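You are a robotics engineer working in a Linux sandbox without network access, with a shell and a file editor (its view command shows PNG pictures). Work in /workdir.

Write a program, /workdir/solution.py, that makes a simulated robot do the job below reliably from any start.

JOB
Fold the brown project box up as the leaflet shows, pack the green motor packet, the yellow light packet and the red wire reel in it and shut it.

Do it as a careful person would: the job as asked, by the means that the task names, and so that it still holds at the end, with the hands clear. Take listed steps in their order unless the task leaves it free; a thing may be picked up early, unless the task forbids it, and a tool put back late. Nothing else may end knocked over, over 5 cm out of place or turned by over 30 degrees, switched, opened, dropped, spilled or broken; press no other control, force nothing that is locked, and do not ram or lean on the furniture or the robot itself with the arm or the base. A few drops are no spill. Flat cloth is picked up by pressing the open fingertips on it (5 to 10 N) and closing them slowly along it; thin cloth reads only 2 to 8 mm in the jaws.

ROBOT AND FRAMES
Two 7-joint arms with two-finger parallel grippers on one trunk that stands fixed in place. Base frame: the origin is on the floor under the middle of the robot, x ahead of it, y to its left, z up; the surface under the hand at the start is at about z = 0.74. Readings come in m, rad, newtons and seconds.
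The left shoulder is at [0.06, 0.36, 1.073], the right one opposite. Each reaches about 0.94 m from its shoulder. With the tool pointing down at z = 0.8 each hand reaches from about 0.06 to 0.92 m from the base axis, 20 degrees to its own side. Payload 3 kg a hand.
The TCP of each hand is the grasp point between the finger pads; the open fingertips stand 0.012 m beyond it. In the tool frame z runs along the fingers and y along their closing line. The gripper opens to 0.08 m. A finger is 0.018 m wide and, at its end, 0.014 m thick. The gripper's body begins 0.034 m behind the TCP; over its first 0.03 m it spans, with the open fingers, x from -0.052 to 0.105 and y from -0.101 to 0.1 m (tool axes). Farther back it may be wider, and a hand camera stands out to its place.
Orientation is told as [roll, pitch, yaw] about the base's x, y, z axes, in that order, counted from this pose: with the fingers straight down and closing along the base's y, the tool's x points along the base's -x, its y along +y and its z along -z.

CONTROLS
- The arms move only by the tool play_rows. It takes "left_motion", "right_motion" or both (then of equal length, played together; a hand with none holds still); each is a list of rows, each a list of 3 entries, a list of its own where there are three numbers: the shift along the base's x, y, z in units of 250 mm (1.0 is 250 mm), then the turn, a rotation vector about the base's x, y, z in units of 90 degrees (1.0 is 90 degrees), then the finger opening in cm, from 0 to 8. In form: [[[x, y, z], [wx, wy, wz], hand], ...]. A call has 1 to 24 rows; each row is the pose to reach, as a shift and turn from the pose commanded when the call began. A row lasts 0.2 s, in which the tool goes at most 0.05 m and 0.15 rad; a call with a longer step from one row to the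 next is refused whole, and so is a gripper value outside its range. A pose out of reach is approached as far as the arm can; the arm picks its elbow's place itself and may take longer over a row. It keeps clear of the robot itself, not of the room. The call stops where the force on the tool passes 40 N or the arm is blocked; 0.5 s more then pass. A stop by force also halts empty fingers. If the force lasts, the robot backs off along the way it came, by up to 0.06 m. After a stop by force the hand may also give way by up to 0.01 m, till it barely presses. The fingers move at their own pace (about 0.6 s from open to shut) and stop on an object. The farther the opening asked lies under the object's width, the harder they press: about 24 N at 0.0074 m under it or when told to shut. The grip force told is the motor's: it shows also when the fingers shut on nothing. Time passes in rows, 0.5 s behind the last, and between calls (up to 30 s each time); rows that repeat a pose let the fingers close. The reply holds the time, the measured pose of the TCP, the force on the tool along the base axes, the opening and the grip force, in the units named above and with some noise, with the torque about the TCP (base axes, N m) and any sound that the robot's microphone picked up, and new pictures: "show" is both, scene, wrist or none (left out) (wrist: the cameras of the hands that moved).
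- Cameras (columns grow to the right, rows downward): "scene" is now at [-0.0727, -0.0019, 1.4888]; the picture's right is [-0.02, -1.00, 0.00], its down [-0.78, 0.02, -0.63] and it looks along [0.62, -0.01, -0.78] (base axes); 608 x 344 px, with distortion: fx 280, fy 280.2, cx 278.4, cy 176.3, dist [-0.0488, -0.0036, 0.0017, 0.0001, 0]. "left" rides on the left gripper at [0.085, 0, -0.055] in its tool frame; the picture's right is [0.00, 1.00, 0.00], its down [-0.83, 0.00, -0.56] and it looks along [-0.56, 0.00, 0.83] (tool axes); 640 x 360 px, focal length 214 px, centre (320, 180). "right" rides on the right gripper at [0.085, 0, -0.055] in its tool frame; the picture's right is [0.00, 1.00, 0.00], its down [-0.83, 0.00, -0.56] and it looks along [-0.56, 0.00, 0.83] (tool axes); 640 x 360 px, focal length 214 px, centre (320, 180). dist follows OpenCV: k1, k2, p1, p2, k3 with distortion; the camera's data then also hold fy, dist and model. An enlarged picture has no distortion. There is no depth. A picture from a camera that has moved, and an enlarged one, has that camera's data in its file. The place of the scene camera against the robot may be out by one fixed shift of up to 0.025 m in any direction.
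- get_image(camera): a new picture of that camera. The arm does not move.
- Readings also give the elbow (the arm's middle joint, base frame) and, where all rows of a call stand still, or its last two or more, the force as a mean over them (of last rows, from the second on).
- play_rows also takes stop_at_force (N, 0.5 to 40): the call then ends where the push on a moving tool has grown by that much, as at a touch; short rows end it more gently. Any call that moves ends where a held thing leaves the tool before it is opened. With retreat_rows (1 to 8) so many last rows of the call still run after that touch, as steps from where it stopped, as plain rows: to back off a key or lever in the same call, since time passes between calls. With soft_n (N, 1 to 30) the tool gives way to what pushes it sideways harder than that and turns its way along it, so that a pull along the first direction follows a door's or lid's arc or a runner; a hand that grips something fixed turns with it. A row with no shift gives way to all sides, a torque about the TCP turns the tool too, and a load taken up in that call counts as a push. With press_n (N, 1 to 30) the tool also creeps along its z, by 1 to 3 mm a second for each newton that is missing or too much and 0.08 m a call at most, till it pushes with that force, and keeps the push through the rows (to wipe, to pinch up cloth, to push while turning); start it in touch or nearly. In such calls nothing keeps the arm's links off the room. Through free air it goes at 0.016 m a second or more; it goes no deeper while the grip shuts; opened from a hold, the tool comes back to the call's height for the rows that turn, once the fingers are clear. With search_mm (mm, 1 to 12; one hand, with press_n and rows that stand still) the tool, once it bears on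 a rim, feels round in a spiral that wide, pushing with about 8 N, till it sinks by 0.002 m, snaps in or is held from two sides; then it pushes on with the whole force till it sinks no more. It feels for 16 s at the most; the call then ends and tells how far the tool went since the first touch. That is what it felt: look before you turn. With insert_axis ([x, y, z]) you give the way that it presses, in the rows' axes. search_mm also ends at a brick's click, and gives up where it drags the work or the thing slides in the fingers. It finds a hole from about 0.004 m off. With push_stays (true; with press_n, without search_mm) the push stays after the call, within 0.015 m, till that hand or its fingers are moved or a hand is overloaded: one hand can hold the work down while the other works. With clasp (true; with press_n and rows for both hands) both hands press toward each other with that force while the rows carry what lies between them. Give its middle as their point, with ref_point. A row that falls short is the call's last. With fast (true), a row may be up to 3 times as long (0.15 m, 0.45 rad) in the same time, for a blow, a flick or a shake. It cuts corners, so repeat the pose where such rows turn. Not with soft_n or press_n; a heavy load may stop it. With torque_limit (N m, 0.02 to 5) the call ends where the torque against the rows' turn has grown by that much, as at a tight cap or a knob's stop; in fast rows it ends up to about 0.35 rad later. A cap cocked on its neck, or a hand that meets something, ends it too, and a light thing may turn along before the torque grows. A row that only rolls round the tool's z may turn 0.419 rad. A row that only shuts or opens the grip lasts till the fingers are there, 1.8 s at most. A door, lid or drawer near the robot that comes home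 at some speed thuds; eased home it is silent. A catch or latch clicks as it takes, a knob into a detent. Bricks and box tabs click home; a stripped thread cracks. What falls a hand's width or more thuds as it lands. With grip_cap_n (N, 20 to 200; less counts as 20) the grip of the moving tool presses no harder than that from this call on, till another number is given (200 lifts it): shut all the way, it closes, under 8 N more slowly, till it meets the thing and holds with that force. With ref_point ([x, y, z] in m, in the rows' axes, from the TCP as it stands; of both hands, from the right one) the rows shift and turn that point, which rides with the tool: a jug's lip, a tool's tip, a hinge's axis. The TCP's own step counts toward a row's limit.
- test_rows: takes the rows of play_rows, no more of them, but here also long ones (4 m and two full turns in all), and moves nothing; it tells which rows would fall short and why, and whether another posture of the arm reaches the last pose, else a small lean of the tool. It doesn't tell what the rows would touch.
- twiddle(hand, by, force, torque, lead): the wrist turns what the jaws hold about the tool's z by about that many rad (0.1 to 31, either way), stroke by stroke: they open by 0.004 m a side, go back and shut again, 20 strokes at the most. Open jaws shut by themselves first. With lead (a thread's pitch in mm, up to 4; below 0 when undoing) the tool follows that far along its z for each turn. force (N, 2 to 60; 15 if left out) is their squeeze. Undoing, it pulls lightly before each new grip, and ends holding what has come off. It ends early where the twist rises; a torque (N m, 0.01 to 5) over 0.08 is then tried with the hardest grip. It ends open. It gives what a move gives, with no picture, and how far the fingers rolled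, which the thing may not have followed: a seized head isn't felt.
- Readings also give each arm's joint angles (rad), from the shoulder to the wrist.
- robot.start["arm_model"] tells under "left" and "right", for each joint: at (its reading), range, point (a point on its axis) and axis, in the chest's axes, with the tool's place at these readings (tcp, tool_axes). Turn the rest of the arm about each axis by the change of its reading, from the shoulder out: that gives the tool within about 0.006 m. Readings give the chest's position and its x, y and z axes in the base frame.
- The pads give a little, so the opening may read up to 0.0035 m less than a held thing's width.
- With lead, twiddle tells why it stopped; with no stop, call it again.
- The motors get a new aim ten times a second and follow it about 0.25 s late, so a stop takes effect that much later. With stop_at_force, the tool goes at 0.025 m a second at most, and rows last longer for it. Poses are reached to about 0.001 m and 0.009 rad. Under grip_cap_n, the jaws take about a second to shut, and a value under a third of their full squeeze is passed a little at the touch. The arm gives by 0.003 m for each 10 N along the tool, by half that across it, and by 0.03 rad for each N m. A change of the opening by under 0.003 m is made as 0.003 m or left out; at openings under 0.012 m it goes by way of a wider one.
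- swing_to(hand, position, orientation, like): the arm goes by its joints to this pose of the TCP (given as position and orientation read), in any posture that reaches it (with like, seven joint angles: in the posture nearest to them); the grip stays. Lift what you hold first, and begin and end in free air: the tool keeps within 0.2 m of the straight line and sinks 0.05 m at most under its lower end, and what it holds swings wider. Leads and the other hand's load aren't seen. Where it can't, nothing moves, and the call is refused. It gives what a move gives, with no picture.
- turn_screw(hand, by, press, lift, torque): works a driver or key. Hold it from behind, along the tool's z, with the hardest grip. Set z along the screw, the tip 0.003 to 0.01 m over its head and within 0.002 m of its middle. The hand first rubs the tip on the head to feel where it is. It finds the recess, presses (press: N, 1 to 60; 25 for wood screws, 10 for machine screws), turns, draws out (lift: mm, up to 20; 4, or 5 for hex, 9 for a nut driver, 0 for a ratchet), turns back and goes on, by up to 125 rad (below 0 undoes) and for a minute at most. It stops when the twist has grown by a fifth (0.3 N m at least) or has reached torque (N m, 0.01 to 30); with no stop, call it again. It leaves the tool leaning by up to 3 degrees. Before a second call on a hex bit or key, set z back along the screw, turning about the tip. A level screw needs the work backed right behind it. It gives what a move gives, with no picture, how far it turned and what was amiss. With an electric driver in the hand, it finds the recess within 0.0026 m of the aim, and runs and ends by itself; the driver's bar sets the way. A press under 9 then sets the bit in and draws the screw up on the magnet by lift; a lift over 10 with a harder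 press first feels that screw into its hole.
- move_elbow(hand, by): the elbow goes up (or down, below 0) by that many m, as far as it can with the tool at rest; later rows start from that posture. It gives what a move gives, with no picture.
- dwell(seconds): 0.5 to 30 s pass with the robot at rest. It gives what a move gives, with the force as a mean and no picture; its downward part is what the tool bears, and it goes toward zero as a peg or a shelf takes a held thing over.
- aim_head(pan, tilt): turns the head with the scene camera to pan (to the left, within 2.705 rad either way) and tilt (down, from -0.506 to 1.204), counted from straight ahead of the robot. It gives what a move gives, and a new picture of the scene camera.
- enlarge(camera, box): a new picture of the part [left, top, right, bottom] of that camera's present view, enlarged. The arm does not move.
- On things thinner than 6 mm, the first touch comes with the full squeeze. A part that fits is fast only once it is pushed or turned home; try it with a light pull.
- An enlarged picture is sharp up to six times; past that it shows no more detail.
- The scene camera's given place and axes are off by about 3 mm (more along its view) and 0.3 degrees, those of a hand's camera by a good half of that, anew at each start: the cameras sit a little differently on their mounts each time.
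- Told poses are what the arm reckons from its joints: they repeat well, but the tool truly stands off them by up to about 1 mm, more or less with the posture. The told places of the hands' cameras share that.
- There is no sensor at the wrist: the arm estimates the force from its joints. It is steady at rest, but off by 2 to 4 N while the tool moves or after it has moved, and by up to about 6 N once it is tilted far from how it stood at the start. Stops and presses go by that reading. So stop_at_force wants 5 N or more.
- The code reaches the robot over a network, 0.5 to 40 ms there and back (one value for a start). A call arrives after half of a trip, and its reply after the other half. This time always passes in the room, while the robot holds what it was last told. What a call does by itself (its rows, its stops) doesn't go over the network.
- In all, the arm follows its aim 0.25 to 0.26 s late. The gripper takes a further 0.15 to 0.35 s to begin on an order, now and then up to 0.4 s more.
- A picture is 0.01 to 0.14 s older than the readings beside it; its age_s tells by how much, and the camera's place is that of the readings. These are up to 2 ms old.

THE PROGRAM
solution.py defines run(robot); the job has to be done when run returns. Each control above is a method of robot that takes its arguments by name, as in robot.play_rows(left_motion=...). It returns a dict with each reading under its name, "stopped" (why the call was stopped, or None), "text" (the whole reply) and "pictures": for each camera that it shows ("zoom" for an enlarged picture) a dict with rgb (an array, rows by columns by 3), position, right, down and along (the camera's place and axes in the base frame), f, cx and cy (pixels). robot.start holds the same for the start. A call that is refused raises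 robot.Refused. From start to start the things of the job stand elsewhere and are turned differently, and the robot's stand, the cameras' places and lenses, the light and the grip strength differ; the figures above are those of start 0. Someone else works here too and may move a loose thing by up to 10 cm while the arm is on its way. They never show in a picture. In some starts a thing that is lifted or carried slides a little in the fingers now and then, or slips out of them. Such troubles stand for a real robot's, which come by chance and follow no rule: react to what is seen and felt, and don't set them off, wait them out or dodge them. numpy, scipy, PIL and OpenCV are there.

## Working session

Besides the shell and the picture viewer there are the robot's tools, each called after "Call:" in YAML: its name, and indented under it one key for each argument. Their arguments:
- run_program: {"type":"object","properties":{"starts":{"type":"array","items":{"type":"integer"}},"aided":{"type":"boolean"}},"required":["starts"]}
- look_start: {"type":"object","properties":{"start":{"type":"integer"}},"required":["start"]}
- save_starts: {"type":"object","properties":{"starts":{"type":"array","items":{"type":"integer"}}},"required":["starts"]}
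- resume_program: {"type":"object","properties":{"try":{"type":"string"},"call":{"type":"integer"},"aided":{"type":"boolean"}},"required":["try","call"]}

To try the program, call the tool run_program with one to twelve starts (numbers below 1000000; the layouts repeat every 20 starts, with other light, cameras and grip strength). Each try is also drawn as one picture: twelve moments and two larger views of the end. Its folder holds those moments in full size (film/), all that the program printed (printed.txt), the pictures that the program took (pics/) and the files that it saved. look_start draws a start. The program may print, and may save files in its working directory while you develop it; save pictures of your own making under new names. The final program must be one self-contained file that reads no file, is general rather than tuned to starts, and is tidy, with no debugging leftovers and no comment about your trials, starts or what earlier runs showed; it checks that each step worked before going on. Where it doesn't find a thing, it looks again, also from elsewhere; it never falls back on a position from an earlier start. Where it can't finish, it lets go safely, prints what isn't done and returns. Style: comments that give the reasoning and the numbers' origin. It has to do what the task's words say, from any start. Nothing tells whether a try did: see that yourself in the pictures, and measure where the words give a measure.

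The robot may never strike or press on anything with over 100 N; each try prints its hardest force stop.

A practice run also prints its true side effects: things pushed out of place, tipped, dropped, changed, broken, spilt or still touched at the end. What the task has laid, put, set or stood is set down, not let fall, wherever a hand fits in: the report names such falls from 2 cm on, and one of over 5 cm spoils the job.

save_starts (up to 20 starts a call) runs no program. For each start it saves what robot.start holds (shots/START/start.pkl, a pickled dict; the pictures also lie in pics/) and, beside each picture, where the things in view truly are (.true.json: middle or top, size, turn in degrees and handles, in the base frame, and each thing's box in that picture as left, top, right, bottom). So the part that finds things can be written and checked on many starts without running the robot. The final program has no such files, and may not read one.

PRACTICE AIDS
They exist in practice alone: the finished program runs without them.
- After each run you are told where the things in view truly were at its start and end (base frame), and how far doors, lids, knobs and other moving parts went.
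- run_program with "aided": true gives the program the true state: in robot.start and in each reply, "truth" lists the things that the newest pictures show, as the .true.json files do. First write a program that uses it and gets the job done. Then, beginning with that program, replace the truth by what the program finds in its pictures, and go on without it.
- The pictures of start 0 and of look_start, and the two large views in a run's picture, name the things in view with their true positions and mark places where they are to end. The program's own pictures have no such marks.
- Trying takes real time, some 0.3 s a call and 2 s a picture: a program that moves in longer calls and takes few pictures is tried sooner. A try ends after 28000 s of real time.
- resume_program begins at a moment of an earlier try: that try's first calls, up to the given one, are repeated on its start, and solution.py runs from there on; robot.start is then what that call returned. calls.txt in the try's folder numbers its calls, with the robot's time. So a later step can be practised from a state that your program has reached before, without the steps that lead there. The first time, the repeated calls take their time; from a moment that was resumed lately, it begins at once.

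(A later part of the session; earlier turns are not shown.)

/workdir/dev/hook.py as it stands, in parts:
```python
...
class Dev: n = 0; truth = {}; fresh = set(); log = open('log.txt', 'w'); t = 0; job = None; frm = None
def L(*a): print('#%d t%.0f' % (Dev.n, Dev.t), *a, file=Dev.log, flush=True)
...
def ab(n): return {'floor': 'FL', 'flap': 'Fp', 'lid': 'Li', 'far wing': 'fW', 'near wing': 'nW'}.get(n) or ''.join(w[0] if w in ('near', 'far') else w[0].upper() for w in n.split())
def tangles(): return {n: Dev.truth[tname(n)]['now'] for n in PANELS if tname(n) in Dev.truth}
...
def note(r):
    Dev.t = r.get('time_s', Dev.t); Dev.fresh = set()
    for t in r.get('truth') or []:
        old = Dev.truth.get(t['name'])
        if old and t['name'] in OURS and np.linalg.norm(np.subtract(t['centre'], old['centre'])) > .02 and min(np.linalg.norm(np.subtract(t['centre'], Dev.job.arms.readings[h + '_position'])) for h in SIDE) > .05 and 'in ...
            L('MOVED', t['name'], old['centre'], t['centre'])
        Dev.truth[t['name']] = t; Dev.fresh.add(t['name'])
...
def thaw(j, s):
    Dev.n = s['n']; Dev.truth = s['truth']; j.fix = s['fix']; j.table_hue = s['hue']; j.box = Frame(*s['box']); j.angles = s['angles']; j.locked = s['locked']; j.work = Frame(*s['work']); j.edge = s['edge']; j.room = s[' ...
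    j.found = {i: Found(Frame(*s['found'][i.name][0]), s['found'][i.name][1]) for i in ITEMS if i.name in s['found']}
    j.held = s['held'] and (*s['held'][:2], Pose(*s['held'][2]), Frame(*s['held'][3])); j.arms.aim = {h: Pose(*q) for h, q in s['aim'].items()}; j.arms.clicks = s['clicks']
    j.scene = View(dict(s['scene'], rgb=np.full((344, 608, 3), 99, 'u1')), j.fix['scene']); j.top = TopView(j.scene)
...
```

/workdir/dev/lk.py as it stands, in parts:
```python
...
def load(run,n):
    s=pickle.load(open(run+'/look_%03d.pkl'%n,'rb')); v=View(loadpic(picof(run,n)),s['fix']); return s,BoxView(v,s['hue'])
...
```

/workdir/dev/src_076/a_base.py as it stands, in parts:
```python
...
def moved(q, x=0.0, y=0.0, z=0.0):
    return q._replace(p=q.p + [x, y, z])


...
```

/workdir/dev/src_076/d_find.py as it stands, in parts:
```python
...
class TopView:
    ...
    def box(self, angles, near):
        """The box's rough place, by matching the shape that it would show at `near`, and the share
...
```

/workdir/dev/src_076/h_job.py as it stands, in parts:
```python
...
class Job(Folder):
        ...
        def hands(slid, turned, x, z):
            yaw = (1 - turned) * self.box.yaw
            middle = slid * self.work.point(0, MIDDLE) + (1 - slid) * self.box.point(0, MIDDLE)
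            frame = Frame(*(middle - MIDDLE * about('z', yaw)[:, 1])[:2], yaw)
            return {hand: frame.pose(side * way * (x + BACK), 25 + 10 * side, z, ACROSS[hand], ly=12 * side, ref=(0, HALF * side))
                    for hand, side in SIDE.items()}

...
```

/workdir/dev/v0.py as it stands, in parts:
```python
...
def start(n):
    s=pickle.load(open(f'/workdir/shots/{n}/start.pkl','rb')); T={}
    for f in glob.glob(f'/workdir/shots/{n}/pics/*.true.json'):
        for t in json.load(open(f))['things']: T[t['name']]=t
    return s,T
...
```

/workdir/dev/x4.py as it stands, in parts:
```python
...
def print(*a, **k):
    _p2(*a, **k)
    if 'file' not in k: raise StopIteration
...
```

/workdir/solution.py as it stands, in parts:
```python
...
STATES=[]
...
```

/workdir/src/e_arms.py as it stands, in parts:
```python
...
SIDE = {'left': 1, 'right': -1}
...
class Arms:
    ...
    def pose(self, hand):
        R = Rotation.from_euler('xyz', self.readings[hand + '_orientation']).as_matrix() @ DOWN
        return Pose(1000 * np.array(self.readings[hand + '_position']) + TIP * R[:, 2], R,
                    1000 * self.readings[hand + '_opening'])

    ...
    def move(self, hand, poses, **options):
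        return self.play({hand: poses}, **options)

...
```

```bash
cd /workdir; for r in "076 1" "077 0" "077 5" "077 3" "077 4" "077 6" "076 7" "076 15" "076 2"; do echo "--- $r"; W=200 dev/lg $r "== lock the front wall" "== fold the near back" | sed 's/nBE[-0-9]* //; s/fBE[-0-9]* //; s/ l\[.*//; s/ *l [-0-9,]* o80 F[-0-9,]* / /' | sed -n '6,16p' | grep -v "o40 F.*FW4\|r [-0-9]*,-169"; done
```

```text
--- 076 1
#118 t221 look box 534,-40 y0.1 e[ 0.  -1.5] 0.1 sh0.65 mis909  | 
#120 t227 r 0,-63,55 o40 F0,-6,4 FW91 WT38 IW13 nS88 nFE93 fS88 fFE93
#121 t229 r 0,-44,28 o40 F1,1,5 FW91 WT98 IW12 nS91 nFE94 fS91 fFE94
#122 t231 r 0,-44,28 o40 F0,1,4 FW91 WT98 IW12 nS91 nFE93 fS91 fFE93
#123 t236 r 1,-53,14 o9 F0,0,0 FW90 WT72 IW108 nS90 nFE90 fS89 fFE90
#124 t240 r 0,-53,11 o9 F-4,-4,16 FW90 WT73 IW107 nS90 nFE90 fS89 fFE90
#125 t242 r -1,-49,60 o0 F-1,-2,1 FW90 WT76 IW103 nS90 nFE90 fS89 fFE90
#126 t245 heard: click, click
#126 t245 r 1,-47,46 o0 F0,-1,15 FW90 WT85 IW94 nS90 nFE90 fS89 fFE90
#127 t246 r -1,-49,62 o0 F0,0,1 FW89 WT85 IW94 nS90 nFE90 fS89 fFE90
--- 077 0
#145 t264 look box 536,-37 y1.3 e[ 1.3 -0.3] 0.3 sh0.67 mis790  | 
#147 t270 r 0,-61,55 o39 F-1,-1,4 FW91 WT40 IW13 nS89 nFE94 fS87 fFE93
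#148 t272 r 1,-43,29 o40 F1,0,5 FW91 WT97 IW12 nS91 nFE94 fS91 fFE94
#149 t274 r 1,-43,28 o40 F0,-1,6 FW91 WT98 IW11 nS91 nFE94 fS91 fFE93
#150 t278 r 2,-54,14 o9 F-1,2,0 FW90 WT73 IW107 nS90 nFE90 fS90 fFE90
#151 t282 r 2,-54,7 o9 F0,2,4 FW90 WT75 IW105 nS90 nFE90 fS90 fFE90
#152 t285 r 1,-48,60 o0 F2,1,0 FW90 WT76 IW102 nS90 nFE90 fS90 fFE90
#153 t287 heard: click, click
#153 t287 r 1,-48,46 o0 F-7,1,19 FW91 WT88 IW91 nS90 nFE90 fS90 fFE90
#154 t288 r 1,-49,62 o0 F-1,0,1 FW89 WT88 IW91 nS90 nFE90 fS90 fFE90
--- 077 5
#152 t268 look box 463,-39 y0.2 e[0.1 0.3] 0.2 sh0.65 mis772  | 
#154 t274 r 0,-61,55 o39 F1,-4,3 FW91 WT41 IW13 nS87 nFE94 fS89 fFE95
#155 t276 r 0,-43,29 o40 F3,0,5 FW91 WT96 IW12 nS90 nFE94 fS90 fFE94
#156 t278 r 1,-44,28 o40 F0,-2,5 FW91 WT98 IW12 nS90 nFE93 fS91 fFE94
#157 t282 r 0,-53,14 o9 F1,1,0 FW90 WT73 IW107 nS90 nFE90 fS89 fFE90
#158 t285 r 1,-53,9 o9 F0,-2,10 FW90 WT75 IW105 nS90 nFE90 fS89 fFE90
#159 t288 r -1,-51,60 o0 F2,1,1 FW90 WT76 IW102 nS90 nFE90 fS89 fFE90
#160 t291 heard: click, click
#160 t291 r 0,-50,46 o0 F-4,0,21 FW91 WT88 IW91 nS90 nFE90 fS89 fFE90
#161 t292 r 0,-51,62 o0 F1,3,1 FW89 WT88 IW91 nS90 nFE90 fS89 fFE90
--- 077 3
#128 t235 look box 505,-60 y0.8 e[2.2 0.1] 0.8 sh0.65 mis863  | 
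#130 t241 r 3,-61,56 o39 F-1,-2,3 FW91 WT40 IW13 nS89 nFE96 fS87 fFE96
#131 t243 r 3,-43,29 o40 F0,3,5 FW90 WT97 IW12 nS91 nFE95 fS91 fFE95
#132 t244 r 3,-43,29 o40 F-1,0,5 FW90 WT98 IW12 nS91 nFE95 fS92 fFE95
#133 t249 r 3,-53,14 o9 F-1,0,0 FW90 WT73 IW107 nS90 nFE90 fS88 fFE90
#134 t252 r 3,-54,9 o9 F-3,-1,11 FW90 WT75 IW105 nS90 nFE90 fS88 fFE90
#135 t255 r 2,-50,60 o0 F-2,2,2 FW90 WT76 IW102 nS90 nFE90 fS88 fFE90
#136 t257 heard: click, click
#136 t257 r 2,-49,46 o0 F-7,-2,21 FW91 WT88 IW91 nS90 nFE90 fS89 fFE91
#137 t258 r 2,-51,62 o0 F-1,0,0 FW89 WT88 IW91 nS90 nFE90 fS89 fFE90
--- 077 4
#129 t247 look box 590,-37 y1.5 e[1.6 0.9] 0.5 sh0.69 mis746  | 
#131 t253 r 1,-61,56 o40 F-1,-5,5 FW91 WT40 IW13 BW2 nS88 nFE97 fS86 fFE97
#132 t255 r 1,-42,29 o40 F0,0,6 FW90 WT97 IW12 nS91 nFE95 fS91 fFE96
#133 t257 r 2,-42,28 o40 F-2,-2,6 FW90 WT98 IW11 nS92 nFE95 fS92 fFE95
#134 t261 r 2,-53,14 o9 F-2,1,-1 FW90 WT73 IW107 nS89 nFE90 fS89 fFE90
#135 t264 r 2,-54,9 o9 F-3,-1,10 FW90 WT74 IW106 nS89 nFE90 fS89 fFE90
#136 t267 r 0,-49,60 o0 F-2,0,0 FW90 WT76 IW102 nS89 nFE90 fS89 fFE90
#137 t270 heard: click, click
#137 t270 r 1,-49,46 o0 F-6,-1,20 FW91 WT85 IW94 nS89 nFE90 fS89 fFE90
#138 t271 r 1,-50,62 o0 F-2,1,1 FW89 WT86 IW94 nS89 nFE90 fS89 fFE90
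--- 077 6
#146 t257 look box 498,-35 y0.1 e[-0.2  0.4] 0.1 sh0.63 mis691  | 
#148 t264 r 0,-61,55 o40 F0,-4,4 FW91 WT40 IW13 nS88 nFE95 fS87 fFE95
#149 t265 r 0,-43,29 o41 F0,1,5 FW90 WT97 IW12 nS91 nFE94 fS91 fFE95
#150 t267 r 0,-42,28 o40 F-1,0,5 FW90 WT98 IW11 nS91 nFE94 fS91 fFE94
#151 t271 r 0,-53,14 o9 F0,-1,2 FW90 WT73 IW107 nS89 nFE90 fS88 fFE90
#152 t274 r 0,-54,9 o9 F-1,-1,9 FW90 WT75 IW106 nS89 nFE90 fS88 fFE90
#153 t277 r -1,-52,60 o0 F0,-1,0 FW90 WT77 IW102 nS89 nFE90 fS88 fFE90
#154 t280 heard: click, click
#154 t280 r 0,-51,46 o0 F-3,-3,21 FW91 WT86 IW93 nS89 nFE90 fS89 fFE91
#155 t281 r 0,-53,62 o0 F0,0,1 FW89 WT86 IW92 nS89 nFE90 fS89 fFE90
--- 076 7
#123 t232 look box 500,-37 y0.3 e[0.5 0.9] 0.3 sh0.66 mis732  | 
#125 t238 r 0,-60,56 o39 F-1,-4,5 FW91 WT41 IW13 nS88 nFE96 fS88 fFE96
#126 t240 r 0,-42,29 o40 F1,0,7 FW91 WT97 IW12 nS92 nFE96 fS92 fFE96
#127 t242 r 0,-42,28 o40 F0,0,6 FW91 WT98 IW12 nS92 nFE96 fS92 fFE96
#128 t246 r -1,-52,14 o10 F-1,1,1 FW90 WT71 IW107 nS91 nFE90 fS91 fFE90
#129 t249 r 0,-52,9 o9 F-2,0,12 FW90 WT75 IW105 nS90 nFE90 fS90 fFE90
#130 t252 r 0,-53,60 o0 F-1,0,1 FW90 WT77 IW102 nS90 nFE90 fS90 fFE90
#131 t255 heard: click, click
#131 t255 r -1,-50,47 o0 F-7,0,19 FW91 WT87 IW92 nS90 nFE90 fS90 fFE90
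#132 t256 r 0,-51,62 o0 F-1,0,0 FW89 WT87 IW92 nS90 nFE90 fS90 fFE90
--- 076 15
#158 t282 look box 472,-68 y1.3 e[1.1 0.2] 0.3 sh0.65 mis720  | 
#160 t289 r 2,-62,55 o40 F2,-3,3 FW91 WT40 IW13 nS88 nFE97 fS88 fFE97
#161 t290 r 2,-43,28 o40 F3,3,5 FW90 WT97 IW12 nS91 nFE95 fS91 fFE95
#162 t292 r 3,-43,28 o40 F2,1,4 FW90 WT98 IW11 nS92 nFE95 fS92 fFE95
#163 t296 r 2,-54,14 o9 F1,1,0 FW90 WT72 IW108 nS90 nFE90 fS90 fFE90
#164 t300 r 3,-54,9 o9 F0,0,11 FW90 WT76 IW104 nS90 nFE90 fS90 fFE90
#165 t303 r 1,-51,60 o0 F2,1,1 FW90 WT77 IW102 nS90 nFE90 fS90 fFE90
#166 t305 heard: click, click
#166 t305 r 2,-50,46 o0 F-6,0,23 FW91 WT90 IW90 nS90 nFE90 fS90 fFE90
#167 t306 r 1,-51,62 o0 F1,1,0 FW89 WT90 IW90 nS90 nFE90 fS90 fFE90
--- 076 2
#123 t232 look box 484,-42 y0.3 e[1.8 0.8] 0.3 sh0.62 mis624  | 
#125 t238 r 3,-61,55 o39 F0,-6,3 FW91 WT41 IW13 nS88 nFE96 fS88 fFE96
#126 t240 r 2,-42,29 o40 F1,-1,6 FW90 WT97 IW12 nS91 nFE94 fS91 fFE94
#127 t242 r 2,-43,28 o40 F1,0,6 FW90 WT98 IW12 nS91 nFE93 fS91 fFE94
#128 t246 r 2,-53,14 o9 F-1,-3,-1 FW90 WT73 IW107 nS90 nFE90 fS90 fFE90
#129 t249 r 2,-54,9 o9 F-4,-1,13 FW90 WT75 IW105 nS90 nFE90 fS90 fFE90
#130 t252 r 2,-53,60 o0 F-1,0,-1 FW90 WT77 IW102 nS90 nFE90 fS90 fFE90
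#131 t255 heard: click, click
#131 t255 r 2,-51,46 o0 F-6,-4,21 FW91 WT87 IW92 nS90 nFE90 fS90 fFE90
#132 t256 r 2,-53,62 o0 F0,-1,-1 FW89 WT87 IW92 nS90 nFE90 fS90 fFE90
```

```bash
cd /workdir; ls runs/077_start6/pics | grep -i "20[79]\|23[02]"; ls runs/077_start1/pics | tr '\n' ' ' | cut -c1-900; cat dev/mont.py; cat dev/dry3.py | head -90
```

```text
232_zoom.json
232_zoom.png
000_left.json 000_left.png 000_right.json 000_right.png 000_scene.json 000_scene.png 002_scene.json 002_scene.png 003_zoom.json 003_zoom.png 004_zoom.json 004_zoom.png 007_left.json 007_left.png 008_right.json 008_right.png 012_left.json 012_left.png 013_right.json 013_right.png 015_zoom.json 015_zoom.png 016_scene.json 016_scene.png 018_zoom.json 018_zoom.png 020_zoom.json 020_zoom.png 022_zoom.json 022_zoom.png 023_zoom.json 023_zoom.png 024_zoom.json 024_zoom.png 025_zoom.json 025_zoom.png 026_zoom.json 026_zoom.png 027_zoom.json 027_zoom.png 031_left.json 031_left.png 042_zoom.json 042_zoom.png 045_zoom.json 045_zoom.png 046_zoom.json 046_zoom.png 047_zoom.json 047_zoom.png 048_zoom.json 048_zoom.png 050_zoom.json 050_zoom.png 074_zoom.json 074_zoom.png 076_zoom.json 076_zoom.png 079_zoom.json 079_zoom.png 090_zoom.json 090_zoom.png 102_zoom.json 102_zoom.png 111_zoom.json 111_zoom.p
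import sys, glob, os
from PIL import Image, ImageDraw
# usage: mont.py run_number cols [scale] names...   (names may be globs; default: all pngs saved by program)
run=sorted(glob.glob(f'/workdir/runs/{int(sys.argv[1]):03d}_*'))[-1]
cols=int(sys.argv[2]); sc=float(sys.argv[3])
fs=[]
for n in sys.argv[4:] or ['*']:
    fs+=[f for f in sorted(glob.glob(f'{run}/{n}.png')) if not f.endswith('film.png')]
ims=[Image.open(f).convert('RGB') for f in fs]
W,H=int(ims[0].size[0]*sc),int(ims[0].size[1]*sc)
rows=(len(ims)+cols-1)//cols
o=Image.new('RGB',(cols*W,rows*H))
for i,(m,f) in enumerate(zip(ims,fs)):
    m=m.resize((W,H),Image.LANCZOS).point(lambda v:int(255*(v/255)**0.8)); ImageDraw.Draw(m).text((4,4),os.path.basename(f)[:-4],fill=(255,255,0))
    o.paste(m,((i%cols)*W,(i//cols)*H))
o.save('/workdir/pics/m.png'); print(run,len(ims),o.size)
# dry3.py "x,y;x,y" [words]: least arm clearance / hand gap / joint margin per step, elbows at their top
import sys,glob; src=open('/workdir/dev/dry.py').read(); exec(src[:src.index("class Dry")])
import os
SW=float(os.environ.get('SWL',0)),float(os.environ.get('SWR',0))
def swivel(m,q,h):
    P=fk(m,q)[2]; u=P[5]-P[0]; u/=np.linalg.norm(u); e=P[3]-P[0]; side=np.cross([0,0,1],u); side/=np.linalg.norm(side); up=np.cross(u,side)
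    return np.arctan2(e@side,e@up)*(1 if h=='left' else -1)
def ik2(m,q,p,R,h):
    want=np.radians(SW[h=='right'])
    for it in range(30):
        p1,R1,P,A=fk(m,q); s=swivel(m,q,h); e=np.r_[p-p1,Rot.from_matrix(R@R1.T).as_rotvec(),.2*(want-s)]
        if np.abs(e).max()<1e-3: break
        J=np.vstack([np.cross(A,p1-P).T,A.T,[.2*(swivel(m,q+1e-4*d,h)-s)/1e-4 if k<4 else 0 for k,d in enumerate(np.eye(7))]])
        dq=J.T@np.linalg.solve(J@J.T+1e-4*np.eye(7),e); q=q+dq*min(1,.4/np.abs(dq).max())
    lo,hi=np.array(m['range']).T; g=np.minimum(q-lo,hi-q)[3:]
    return q,np.degrees(g.min())-99*(np.abs(e[:6]).max()>.004),int(g.argmin())+4
def mn(m,q,p,R,like=None):
    for it in range(60):
        p1,R1,P,A=fk(m,q); e=np.r_[p-p1,Rot.from_matrix(R@R1.T).as_rotvec()]
        if np.abs(e).max()<3e-4 and (like is None or it>30): break
        J=np.vstack([np.cross(A,p1-P).T,A.T]); Ji=J.T@np.linalg.inv(J@J.T+1e-4*np.eye(6)); dq=Ji@e
        lo,hi=np.array(m['range']).T; st=((q>=hi-1e-6)&(dq>0))|((q<=lo+1e-6)&(dq<0))
        if st.any(): J=J*~st; Ji=J.T@np.linalg.inv(J@J.T+1e-4*np.eye(6)); dq=Ji@e
        if like is not None and it<30: dq+=.3*(np.eye(7)-Ji@J)@(like-q)
        q=np.clip(q+dq*min(1,.15/np.abs(dq).max()),lo,hi)
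    lo,hi=np.array(m['range']).T; g=np.minimum(q-lo,hi-q)
    return q,np.degrees(g.min())-99*(np.abs(e).max()>.004),int(g.argmin())+1
def call(s,control,hand,like=None,by=0,**k):
    if control=='move_elbow':
        q=St.q[hand]; m=M[hand]; goal=fk(m,q)[2][3][2]+by; a=s.aim[hand]
        for _ in range(200):
            p1,R1,P,A=fk(m,q); e=goal-P[3][2]
            if abs(e)<.002: break
            n=np.linalg.svd(np.vstack([np.cross(A,p1-P).T,A.T]))[2][-1]; d=fk(m,q+1e-3*n)[2][3][2]-P[3][2]
            q=mn(m,q+.02*n*np.sign(d*e),ns['tcp'](a)/1e3,a.R)[0]
        St.q[hand]=s.readings[hand+'_joint angles']=q; s.readings[hand+'_elbow']=fk(m,q)[2][3]; return
    q=s.aim[hand]; q0=St.q[hand]; St.q[hand]=s.readings[hand+'_joint angles']=mn(M[hand],np.array(like),ns['tcp'](q)/1e3,q.R,np.array(like))[0]; s.readings[hand+'_elbow']=fk(M[hand],St.q[hand])[2][3]
    St.sw+='*%s%.0f'%(hand[0],max(np.linalg.norm(fk(M[hand],q0+t*(St.q[hand]-q0))[0]*1e3-ns['tcp'](q)) for t in(.25,.5,.75)))
ns={}; exec(''.join(open(f).read() for f in sorted(glob.glob('/workdir/src/?_*.py'))),ns); globals().update({k:ns[k] for k in('Frame','Bench','Job','Arms','Found','ITEMS','SIDE')})
S=pickle.load(open('/workdir/shots/0/start.pkl','rb')); M=S['arm_model']
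class St: sw=''
def pts(q):
    T=lambda P:q.p+(np.c_[P[:,:2],-P[:,2]])@q.R.T
    return T(BODY),T(hand(q.o))
def play(s,ways,**k):
    rows=s.rows(ways); n=len(next(iter(rows.values())))
    for i in range(n):
        for h in rows: s.aim[h]=rows[h][i]
        for h in rows:
            q=s.aim[h]; St.q[h],mg,j=mn(M[h],St.q[h],ns['tcp'](q)/1e3,q.R); s.readings[h+'_joint angles']=St.q[h]; s.readings[h+'_elbow']=fk(M[h],St.q[h])[2][3]; St.lim=min(St.lim,(mg,h[0]+str(j)+'@%d.%d'%(St.n,i)))
        if 'JV' in os.environ and (i%int(os.environ['JV'])==0 or i==n-1) and 'left' in rows: print(St.n,i,np.degrees(St.q['left']).round().astype(int),St.box.local(s.aim['left'].p).round(),s.aim['left'].R[:,2].round(2),round(mg))
        A,B=pts(s.aim['left']),pts(s.aim['right']); CA,CB=caps(M['left'],St.q['left'],'left'),caps(M['right'],St.q['right'],'left')
        ta,tb=cKDTree(np.vstack(A)),cKDTree(np.vstack(B))
        St.gap=min(St.gap,(ta.query(np.vstack(B),distance_upper_bound=60)[0].min(),St.n))
        St.arm=min(St.arm,(min((np.linalg.norm(CA[:,None,:3]-CB[None,:,:3],axis=2)-CA[:,3:]-CB[:,3]).min(),(tb.query(CA[:,:3])[0]-CA[:,3]).min(),(ta.query(CB[:,:3])[0]-CB[:,3]).min()),St.n))
        P=St.box.local(np.vstack(A+B)); St.ext=np.maximum(St.ext,[(P[:,0]-.25*P[:,2]).max(),P[P[:,2]<48,1].max(initial=0),-P[P[:,2]<48,1].min(initial=0)])
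    St.n+=1; return False
Arms.play=play; Arms.wait=lambda s,t:0; Arms.sync=lambda s,h:0; Arms.call=call
_pose=Arms.pose
def pose(s,h):
    if not hasattr(s,'aim'): return _pose(s,h)
    f=sys._getframe(1).f_code.co_name; q=s.aim[h]
    return q._replace(o=St.item.size[1]) if f=='pick' else q
Arms.pose=pose
def lag(s,h):
    f=sys._getframe(1).f_code.co_name
    return np.array([0,0,7.]) if f=='hold' else 4.4*sys._getframe(1).f_locals['outward'] if f=='press_edge' else np.zeros(3)
Arms.lag=lag
NOM={'side':89,'ear':90,'front wall':47,'wing':95,'flap':54,'back wall':46,'lid':float(os.environ.get('LID',17))}
def look(s,*c):
    for k in c: s.angles[k]=89 if k=='lid' and s.angles.get('lid',0)>50 else [a for w,a in NOM.items() if w in k.replace('near','')][0]
Bench.look=look
class R: start=S
for at in sys.argv[1].split(';'):
    j=Job(R); j.box=j.work=St.box=Frame(*map(float,at.split(',')),0); j.arms.clicks=2; St.q={h:np.array(M[h]['at']) for h in M}; St.lim=St.gap=St.arm=(999,0); St.n=0; St.ext=np.zeros(3); St.sw=''; j.stand_back(); out=[St.sw]; yaw=float(os.environ.get('YAW',0)); j.box=Frame(*(j.work.point(0,44)+eval(os.environ.get('OFF','0,0,0'))-44*ns['about']('z',yaw)[:,1])[:2],yaw)
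    if len(sys.argv)>2 and 'turn' not in sys.argv[2]: j.step_aside(*SIDE)
    for st in list(j.steps())[2:]:
        if 'pack' in st[0] or len(sys.argv)>2 and not any(w in st[0] for w in sys.argv[2].split(',')): continue
        St.lim=St.gap=St.arm=(999,0); St.n=0; St.ext=np.zeros(3); St.sw=''; st[1](0)
        out.append(''.join(w[0] for w in st[0].split() if w!='the')+St.sw+(':%.0f@%d'%St.arm)*int(St.arm[0]<50)+(' g%.0f@%d'%St.gap)*int(St.gap[0]<35)+(' L%.0f%s'%St.lim)*int(St.lim[0]<15)+(' E%d,%d,%d'%tuple(St.ext))*('EXT' in os.environ))
    print(at,' | '.join(out),flush=True)
```

```bash
cd /workdir; ls runs/077_start6/pics | grep left.png | tr '\n' ' '; sed -n 118,128p runs/077_start1/calls.txt;  W=260 dev/lg 077 4 "== fold the far wing" "PRINT" | sed 's/nBE[0-9]* //; s/fBE[0-9]* //; s/ r\[.*//; s/WT.* BW/BW/' | tail -6; python3 -c "
import pickle,numpy as np
S=pickle.load(open('shots/0/start.pkl','rb')); print(np.degrees(S['arm_model']['left']['range']).round())
print(pickle.load(open('runs/077_start1/look_129.pkl','rb'))['truth'])"
```

```text
000_left.png 007_left.png 012_left.png 028_left.png 044_left.png 218_left.png 223_left.png 225_left.png 236_left.png 241_left.png 243_left.png 260_left.png 265_left.png 267_left.png 284_left.png 289_left.png 291_left.png 308_left.png 313_left.png 315_left.png 332_left.png 337_left.png 339_left.png 118 222.7 s enlarge
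119 226.7 s play_rows
120 228.8 s play_rows
121 230.5 s play_rows
122 232.4 s play_rows
123 237.1 s play_rows
124 240.2 s play_rows
125 243.5 s play_rows
126 246.2 s play_rows
127 247.4 s play_rows
128 251.3 s play_rows
#243 t493     l 104,104,141 o26 F-1,0,0 r 2,-45,50 o80 F-2,-1,22 BW47 Li20 nW95 fW57 l[-23,71,72,79,-55,78,-12] e374,407,1151
#244 t496 TEXT left hand out of reach, approached as far as the arm can: row 9 (row 9: the arm is stretched; short by 0.003 m and 0.07 rad)
#244 t496     l 119,154,125 o60 F-2,0,0 r 3,-45,50 o80 F-4,0,23 BW47 Li20 nW95 fW57 l[1,83,68,27,-49,113,-89] e375,276,1080
#244 t496 SHORT l 119,154,125 o60 F-2,0,0 r 3,-45,50 o80 F-4,0,23 lag ['19,84,9'] l[1,83,68,27,-49,113,-89] e375,276,1080
#244 t496 TEST every row is in reach
#245 t496 ! fold the far wing: the left hand fell short of its aim.
[[-164.  164.]
 [ -99.   99.]
 [-164.  164.]
 [   6.  174.]
 [-164.  164.]
 [ -33.  179.]
 [-209.  119.]]
{'front wall': 89.6, 'wall top': 70.2, 'inner wall': 107.8, 'back wall': 0.0, 'lid': -0.0, 'flap': 0.0, 'near side': 89.3, 'near front ear': 89.6, 'near back ear': -14.2, 'near wing': 0.3, 'far side': 89.3, 'far front ear': 89.6, 'far back ear': -11.9, 'far wing': 0.3}
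```

```bash
cd /workdir; python3 dev/mont.py 77 2 1.0 pics/241_left pics/243_left pics/223_left pics/225_left; cat > dev/x5.py <<'EOF'


def A(): return ' '.join('%s%.1f' % (ab(n), a) for n, a in tangles().items() if n in ('front wall', 'wall top', 'inner wall', 'near side', 'far side', 'near front ear', 'far front ear'))
def run(robot):
    j = Dev.job = Job(robot); note(j.arms.readings); a = j.arms
    s = pickle.loads(zlib.decompress(base64.b64decode(STATES[0][0]))); thaw(j, s); j.held = None
    for h in SIDE: a.aim[h] = a.pose(h)
    a.aim['left'] = a.aim['left']._replace(o=80); a.aim['right'] = a.aim['right']._replace(o=0)
    q = a.aim['right']; L('start', hands(), A())
    EXP(j, a, q)
def EXP(j, a, q):
    for z in (-2, -4, -6, -8, -10, -12, -14, -11):
        a.move('right', [moved(q, z=z)] * 2, pinching=True); L('down', z, hands(), A(), a.readings['right_grip_force'])
    a.move('right', [moved(q, z=-8)._replace(o=14)] * 6, pinching=True); L('ease', hands(), A())
    a.move('right', [moved(q, z=-8)._replace(o=30)] * 6, pinching=True); L('open', hands(), A())
    a.move('right', [moved(q, z=50)._replace(o=30)] * 2, pinching=True); a.move('right', [moved(q, z=50)] * 4, pinching=True); L('up', hands(), A())
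    for z in (54, 50, 48, 46, 44, 42, 40, 38, 37, 36, 35, 50):
        a.move('right', [j.box.pose(0, -53, z, 0, 0)] * 2); L('press', z, hands(), A())
EOF
dev/build from=077_start1:lock extra=x5.py
```

```text
/workdir/runs/077_start6 4 (1280, 720)
/workdir/runs/077_start1/state_113_lock_the_front_wall.b64
1575 lines
```

View /workdir/pics/m.png

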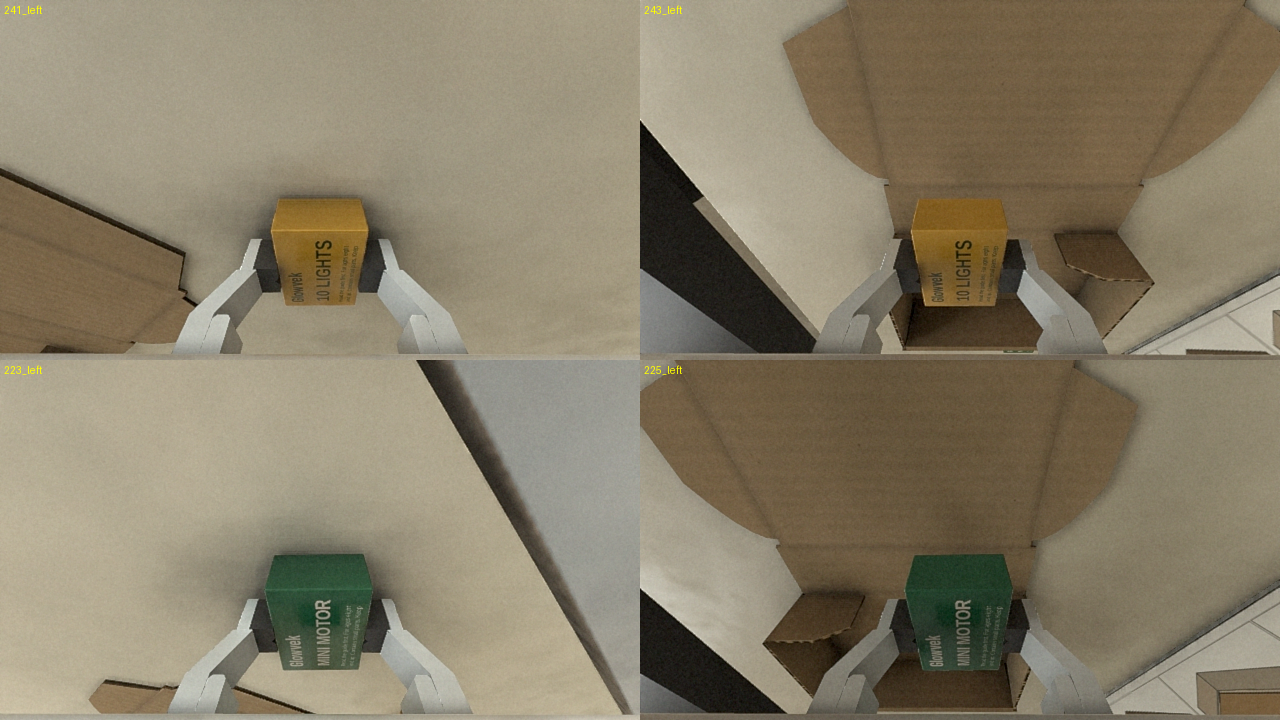

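Call:
resume_program:
  try: "077_start1"
  call: 123
  aided: true

```text
start 1: the program ran to its end; ended at 262 s after 24 calls; force stops 0; side effects: none; picture: runs/078_start1/film.png
truly, at the start (base frame, m): brown project box middle [0.623, 0.042, 0.741], turned 93.0 degrees; green motor packet middle [0.709, 0.279, 0.75], turned -125.0 degrees; brown project box inside top [0.621, 0.042, 0.743], turned 93.0 degrees; yellow light packet middle [0.505, 0.265, 0.749], turned 68.0 degrees; red wire reel middle [0.423, -0.247, 0.75], turned 168.0 degrees; brown project box left back ear middle [0.552, -0.072, 0.741], turned to 0.0 degrees (shut 90.0, open 0.0); brown project box left side middle [0.63, -0.068, 0.741], turned to 0.0 degrees (shut 90.0, open 0.0); brown project box left lid wing middle [0.475, -0.067, 0.741], turned to 0.0 degrees (shut 90.0, open 0.0); brown project box left front ear middle [0.71, -0.063, 0.741], turned to -0.0 degrees (shut 90.0, open 0.0); deck spacer middle [0.586, 0.52, 0.766], turned 90.0 degrees; brass thumb nut middle [0.526, 0.52, 0.754], turned 90.0 degrees; brown project box right back ear middle [0.539, 0.148, 0.741], turned to 0.0 degrees (shut 90.0, open 0.0); brown project box back wall middle [0.545, 0.038, 0.741], turned to -0.0 degrees (shut 90.0, open 0.0); brown project box right side middle [0.616, 0.153, 0.741], turned to 0.0 degrees (shut 90.0, open 0.0); brown project box lid middle [0.472, 0.033, 0.741], turned to -0.0 degrees (shut 90.0, open 0.0); rover battery middle [0.466, 0.527, 0.755], turned -90.0 degrees
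truly, at the end (base frame, m): brown project box middle [0.535, -0.048, 0.742], turned 0.0 degrees; green motor packet middle [0.709, 0.279, 0.75], turned -125.0 degrees; brown project box inside top [0.535, -0.046, 0.743], turned 0.0 degrees; yellow light packet middle [0.502, 0.309, 0.749], turned 136.0 degrees; red wire reel middle [0.423, -0.247, 0.75], turned 168.0 degrees; brown project box wall top middle [0.535, -0.102, 0.785], turned to 86.9 degrees (shut 90.0, open 0.0); brown project box inner wall middle [0.535, -0.098, 0.764], turned to 92.1 degrees (shut 90.0, open 0.0); brown project box front wall middle [0.535, -0.105, 0.763], turned to 89.3 degrees (shut 90.0, open 0.0); brown project box lid flap middle [0.534, 0.172, 0.741], turned to 0.0 degrees (shut 90.0, open 0.0); brown project box lid middle [0.534, 0.103, 0.742], turned to 0.0 degrees (shut 90.0, open 0.0); brown project box left front ear middle [0.473, -0.102, 0.763], turned to 89.6 degrees (shut 90.0, open 0.0); brown project box right front ear middle [0.596, -0.101, 0.763], turned to 89.5 degrees (shut 90.0, open 0.0); brown project box left side middle [0.446, -0.048, 0.763], turned to 90.5 degrees (shut 90.0, open 0.0); brown project box right side middle [0.623, -0.048, 0.763], turned to 90.4 degrees (shut 90.0, open 0.0); brown project box left lid wing middle [0.434, 0.105, 0.742], turned to 0.3 degrees (shut 90.0, open 0.0); brown project box right lid wing middle [0.634, 0.106, 0.742], turned to 0.3 degrees (shut 90.0, open 0.0)
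truly, parts that move: brown project box left back ear turns from 90 (shut) to 0 (open) degrees: 0 at the start, -33.4 to 1.4 on the way, -14.2 at the end; brown project box left side turns from 90 (shut) to 0 (open) degrees: 0 at the start, -0.5 to 149.6 on the way, 90.5 at the end; brown project box left lid wing turns from 90 (shut) to 0 (open) degrees: 0 at the start, 0 to 0.3 on the way, 0.3 at the end; brown project box left front ear turns from 90 (shut) to 0 (open) degrees: -0 at the start, -32.8 to 158.2 on the way, 89.6 at the end; brown project box right back ear turns from 90 (shut) to 0 (open) degrees: 0 at the start, -28.1 to 0.5 on the way, -11.9 at the end; brown project box back wall turns from 90 (shut) to 0 (open) degrees: -0 at the start, -0.1 to 0.5 on the way, 0 at the end; brown project box right side turns from 90 (shut) to 0 (open) degrees: 0 at the start, 0 to 148.3 on the way, 90.4 at the end; brown project box lid turns from 90 (shut) to 0 (open) degrees: -0 at the start, -0.3 to 0.8 on the way, 0 at the end
```

```bash
cd /workdir && cat runs/078_start1/log.txt 2>/dev/null | head -80; ls runs | tail -20; wc -l src/*
```

```text
#113 t237 start l 0,173,31 o80 F2,0,1 r 1,-60,13 o9 F0,1,-1 FW47.7 WT1.4 IW1.4 nS88.9 nFE92.9 fS87.5 fFE89.8
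#114 t238 down -2 l 0,179,31 o80 F2,0,1 r 1,-54,11 o9 F-1,-1,-1 FW90.0 WT69.9 IW110.2 nS90.6 nFE89.6 fS90.4 fFE89.6 39.8
#115 t239 down -4 l 0,180,31 o80 F1,0,1 r 1,-53,9 o9 F1,-1,-2 FW90.0 WT69.9 IW110.2 nS90.6 nFE89.6 fS90.4 fFE89.6 39.0
#116 t240 down -6 l 0,180,31 o80 F1,0,1 r 1,-53,7 o9 F-1,0,1 FW90.0 WT70.0 IW110.1 nS90.6 nFE89.6 fS90.4 fFE89.6 39.0
#117 t241 down -8 l 0,180,31 o80 F2,0,1 r 1,-53,6 o9 F-1,1,0 FW90.0 WT70.1 IW110.0 nS90.6 nFE89.6 fS90.4 fFE89.6 38.9
#118 t242 down -10 l -2,180,31 o80 F1,0,1 r 1,-53,6 o9 F-2,0,3 FW90.0 WT70.3 IW109.9 nS90.6 nFE89.6 fS90.4 fFE89.6 38.9
#119 t242 down -12 l -2,179,31 o80 F1,0,1 r 1,-54,6 o9 F0,0,7 FW90.0 WT70.5 IW109.6 nS90.6 nFE89.6 fS90.4 fFE89.6 38.9
#120 t243 down -14 l -2,179,31 o80 F2,0,0 r 1,-54,5 o9 F-3,-2,16 FW90.0 WT70.9 IW109.3 nS90.6 nFE89.6 fS90.4 fFE89.6 39.3
#121 t244 down -11 l -2,179,31 o80 F2,0,1 r 1,-54,5 o9 F-2,0,5 FW90.0 WT71.3 IW109.0 nS90.6 nFE89.6 fS90.4 fFE89.6 38.9
#122 t246 ease l 0,181,31 o80 F1,0,1 r 2,-53,5 o14 F1,-1,-2 FW89.6 WT74.4 IW104.3 nS90.6 nFE89.6 fS90.4 fFE89.6
#123 t248 open l 0,181,31 o80 F1,0,1 r 2,-53,5 o30 F1,-1,-2 FW89.6 WT74.4 IW104.3 nS90.6 nFE89.6 fS90.4 fFE89.6
#125 t251 up l 0,181,31 o80 F1,1,1 r 1,-53,64 o0 F0,0,-1 FW89.6 WT74.4 IW104.3 nS90.6 nFE89.6 fS90.4 fFE89.6
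#126 t252 press 54 l 0,181,31 o80 F1,1,1 r 0,-47,55 o0 F-1,0,1 FW89.6 WT74.4 IW104.3 nS90.6 nFE89.6 fS90.4 fFE89.6
#127 t253 press 50 l 0,181,31 o80 F1,1,1 r 0,-47,51 o0 F-1,0,1 FW89.6 WT74.4 IW104.3 nS90.6 nFE89.6 fS90.4 fFE89.6
#128 t254 press 48 l 0,181,31 o80 F1,1,1 r 0,-47,49 o0 F0,1,0 FW89.6 WT74.4 IW104.3 nS90.6 nFE89.6 fS90.4 fFE89.6
#129 t255 press 46 l 0,181,31 o80 F1,1,1 r 0,-47,48 o0 F1,0,1 FW89.5 WT77.3 IW101.5 nS90.6 nFE89.6 fS90.4 fFE89.6
#130 t256 heard: click, click
#130 t256 press 44 l 0,181,31 o80 F1,1,1 r 0,-47,46 o0 F1,1,4 FW89.4 WT80.7 IW98.2 nS90.5 nFE89.6 fS90.4 fFE89.6
#131 t256 press 42 l -1,181,31 o80 F1,1,1 r 0,-46,46 o0 F1,0,8 FW89.5 WT80.7 IW98.2 nS90.5 nFE89.6 fS90.4 fFE89.6
#132 t257 press 40 l -1,181,31 o80 F1,1,1 r 1,-46,45 o0 F0,0,12 FW90.0 WT80.9 IW98.0 nS90.5 nFE89.6 fS90.4 fFE89.6
#133 t258 press 38 l -1,181,31 o80 F1,1,1 r 1,-46,46 o0 F-1,0,18 FW90.2 WT85.1 IW93.9 nS90.5 nFE89.7 fS90.4 fFE89.7
#134 t259 press 37 l -1,181,31 o80 F1,1,1 r 1,-46,45 o0 F-2,0,19 FW90.4 WT85.1 IW93.9 nS90.5 nFE89.8 fS90.4 fFE89.8
#135 t260 press 36 l -2,181,31 o80 F1,1,1 r 0,-46,45 o0 F-2,0,22 FW90.6 WT85.3 IW93.7 nS90.5 nFE90.0 fS90.4 fFE90.0
#136 t261 press 35 l -2,181,31 o80 F1,1,1 r 0,-46,45 o0 F-3,-1,24 FW90.6 WT86.8 IW92.2 nS90.5 nFE90.0 fS90.4 fFE90.0
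#137 t262 press 50 l -1,181,31 o80 F1,1,2 r -1,-47,51 o0 F0,0,-1 FW89.3 WT86.9 IW92.1 nS90.5 nFE89.6 fS90.4 fFE89.5
073_start10
073_start15
073_start18
073_start5
073_start7
074_start7
075_start5
076_start0
076_start1
076_start15
076_start2
076_start5
076_start7
077_start0
077_start1
077_start3
077_start4
077_start5
077_start6
078_start1
   96 src/a_base.py
   50 src/b_view.py
  141 src/c_model.py
  201 src/d_find.py
  156 src/e_arms.py
  176 src/f_bench.py
  346 src/g_fold.py
  266 src/h_job.py
 1432 total
```

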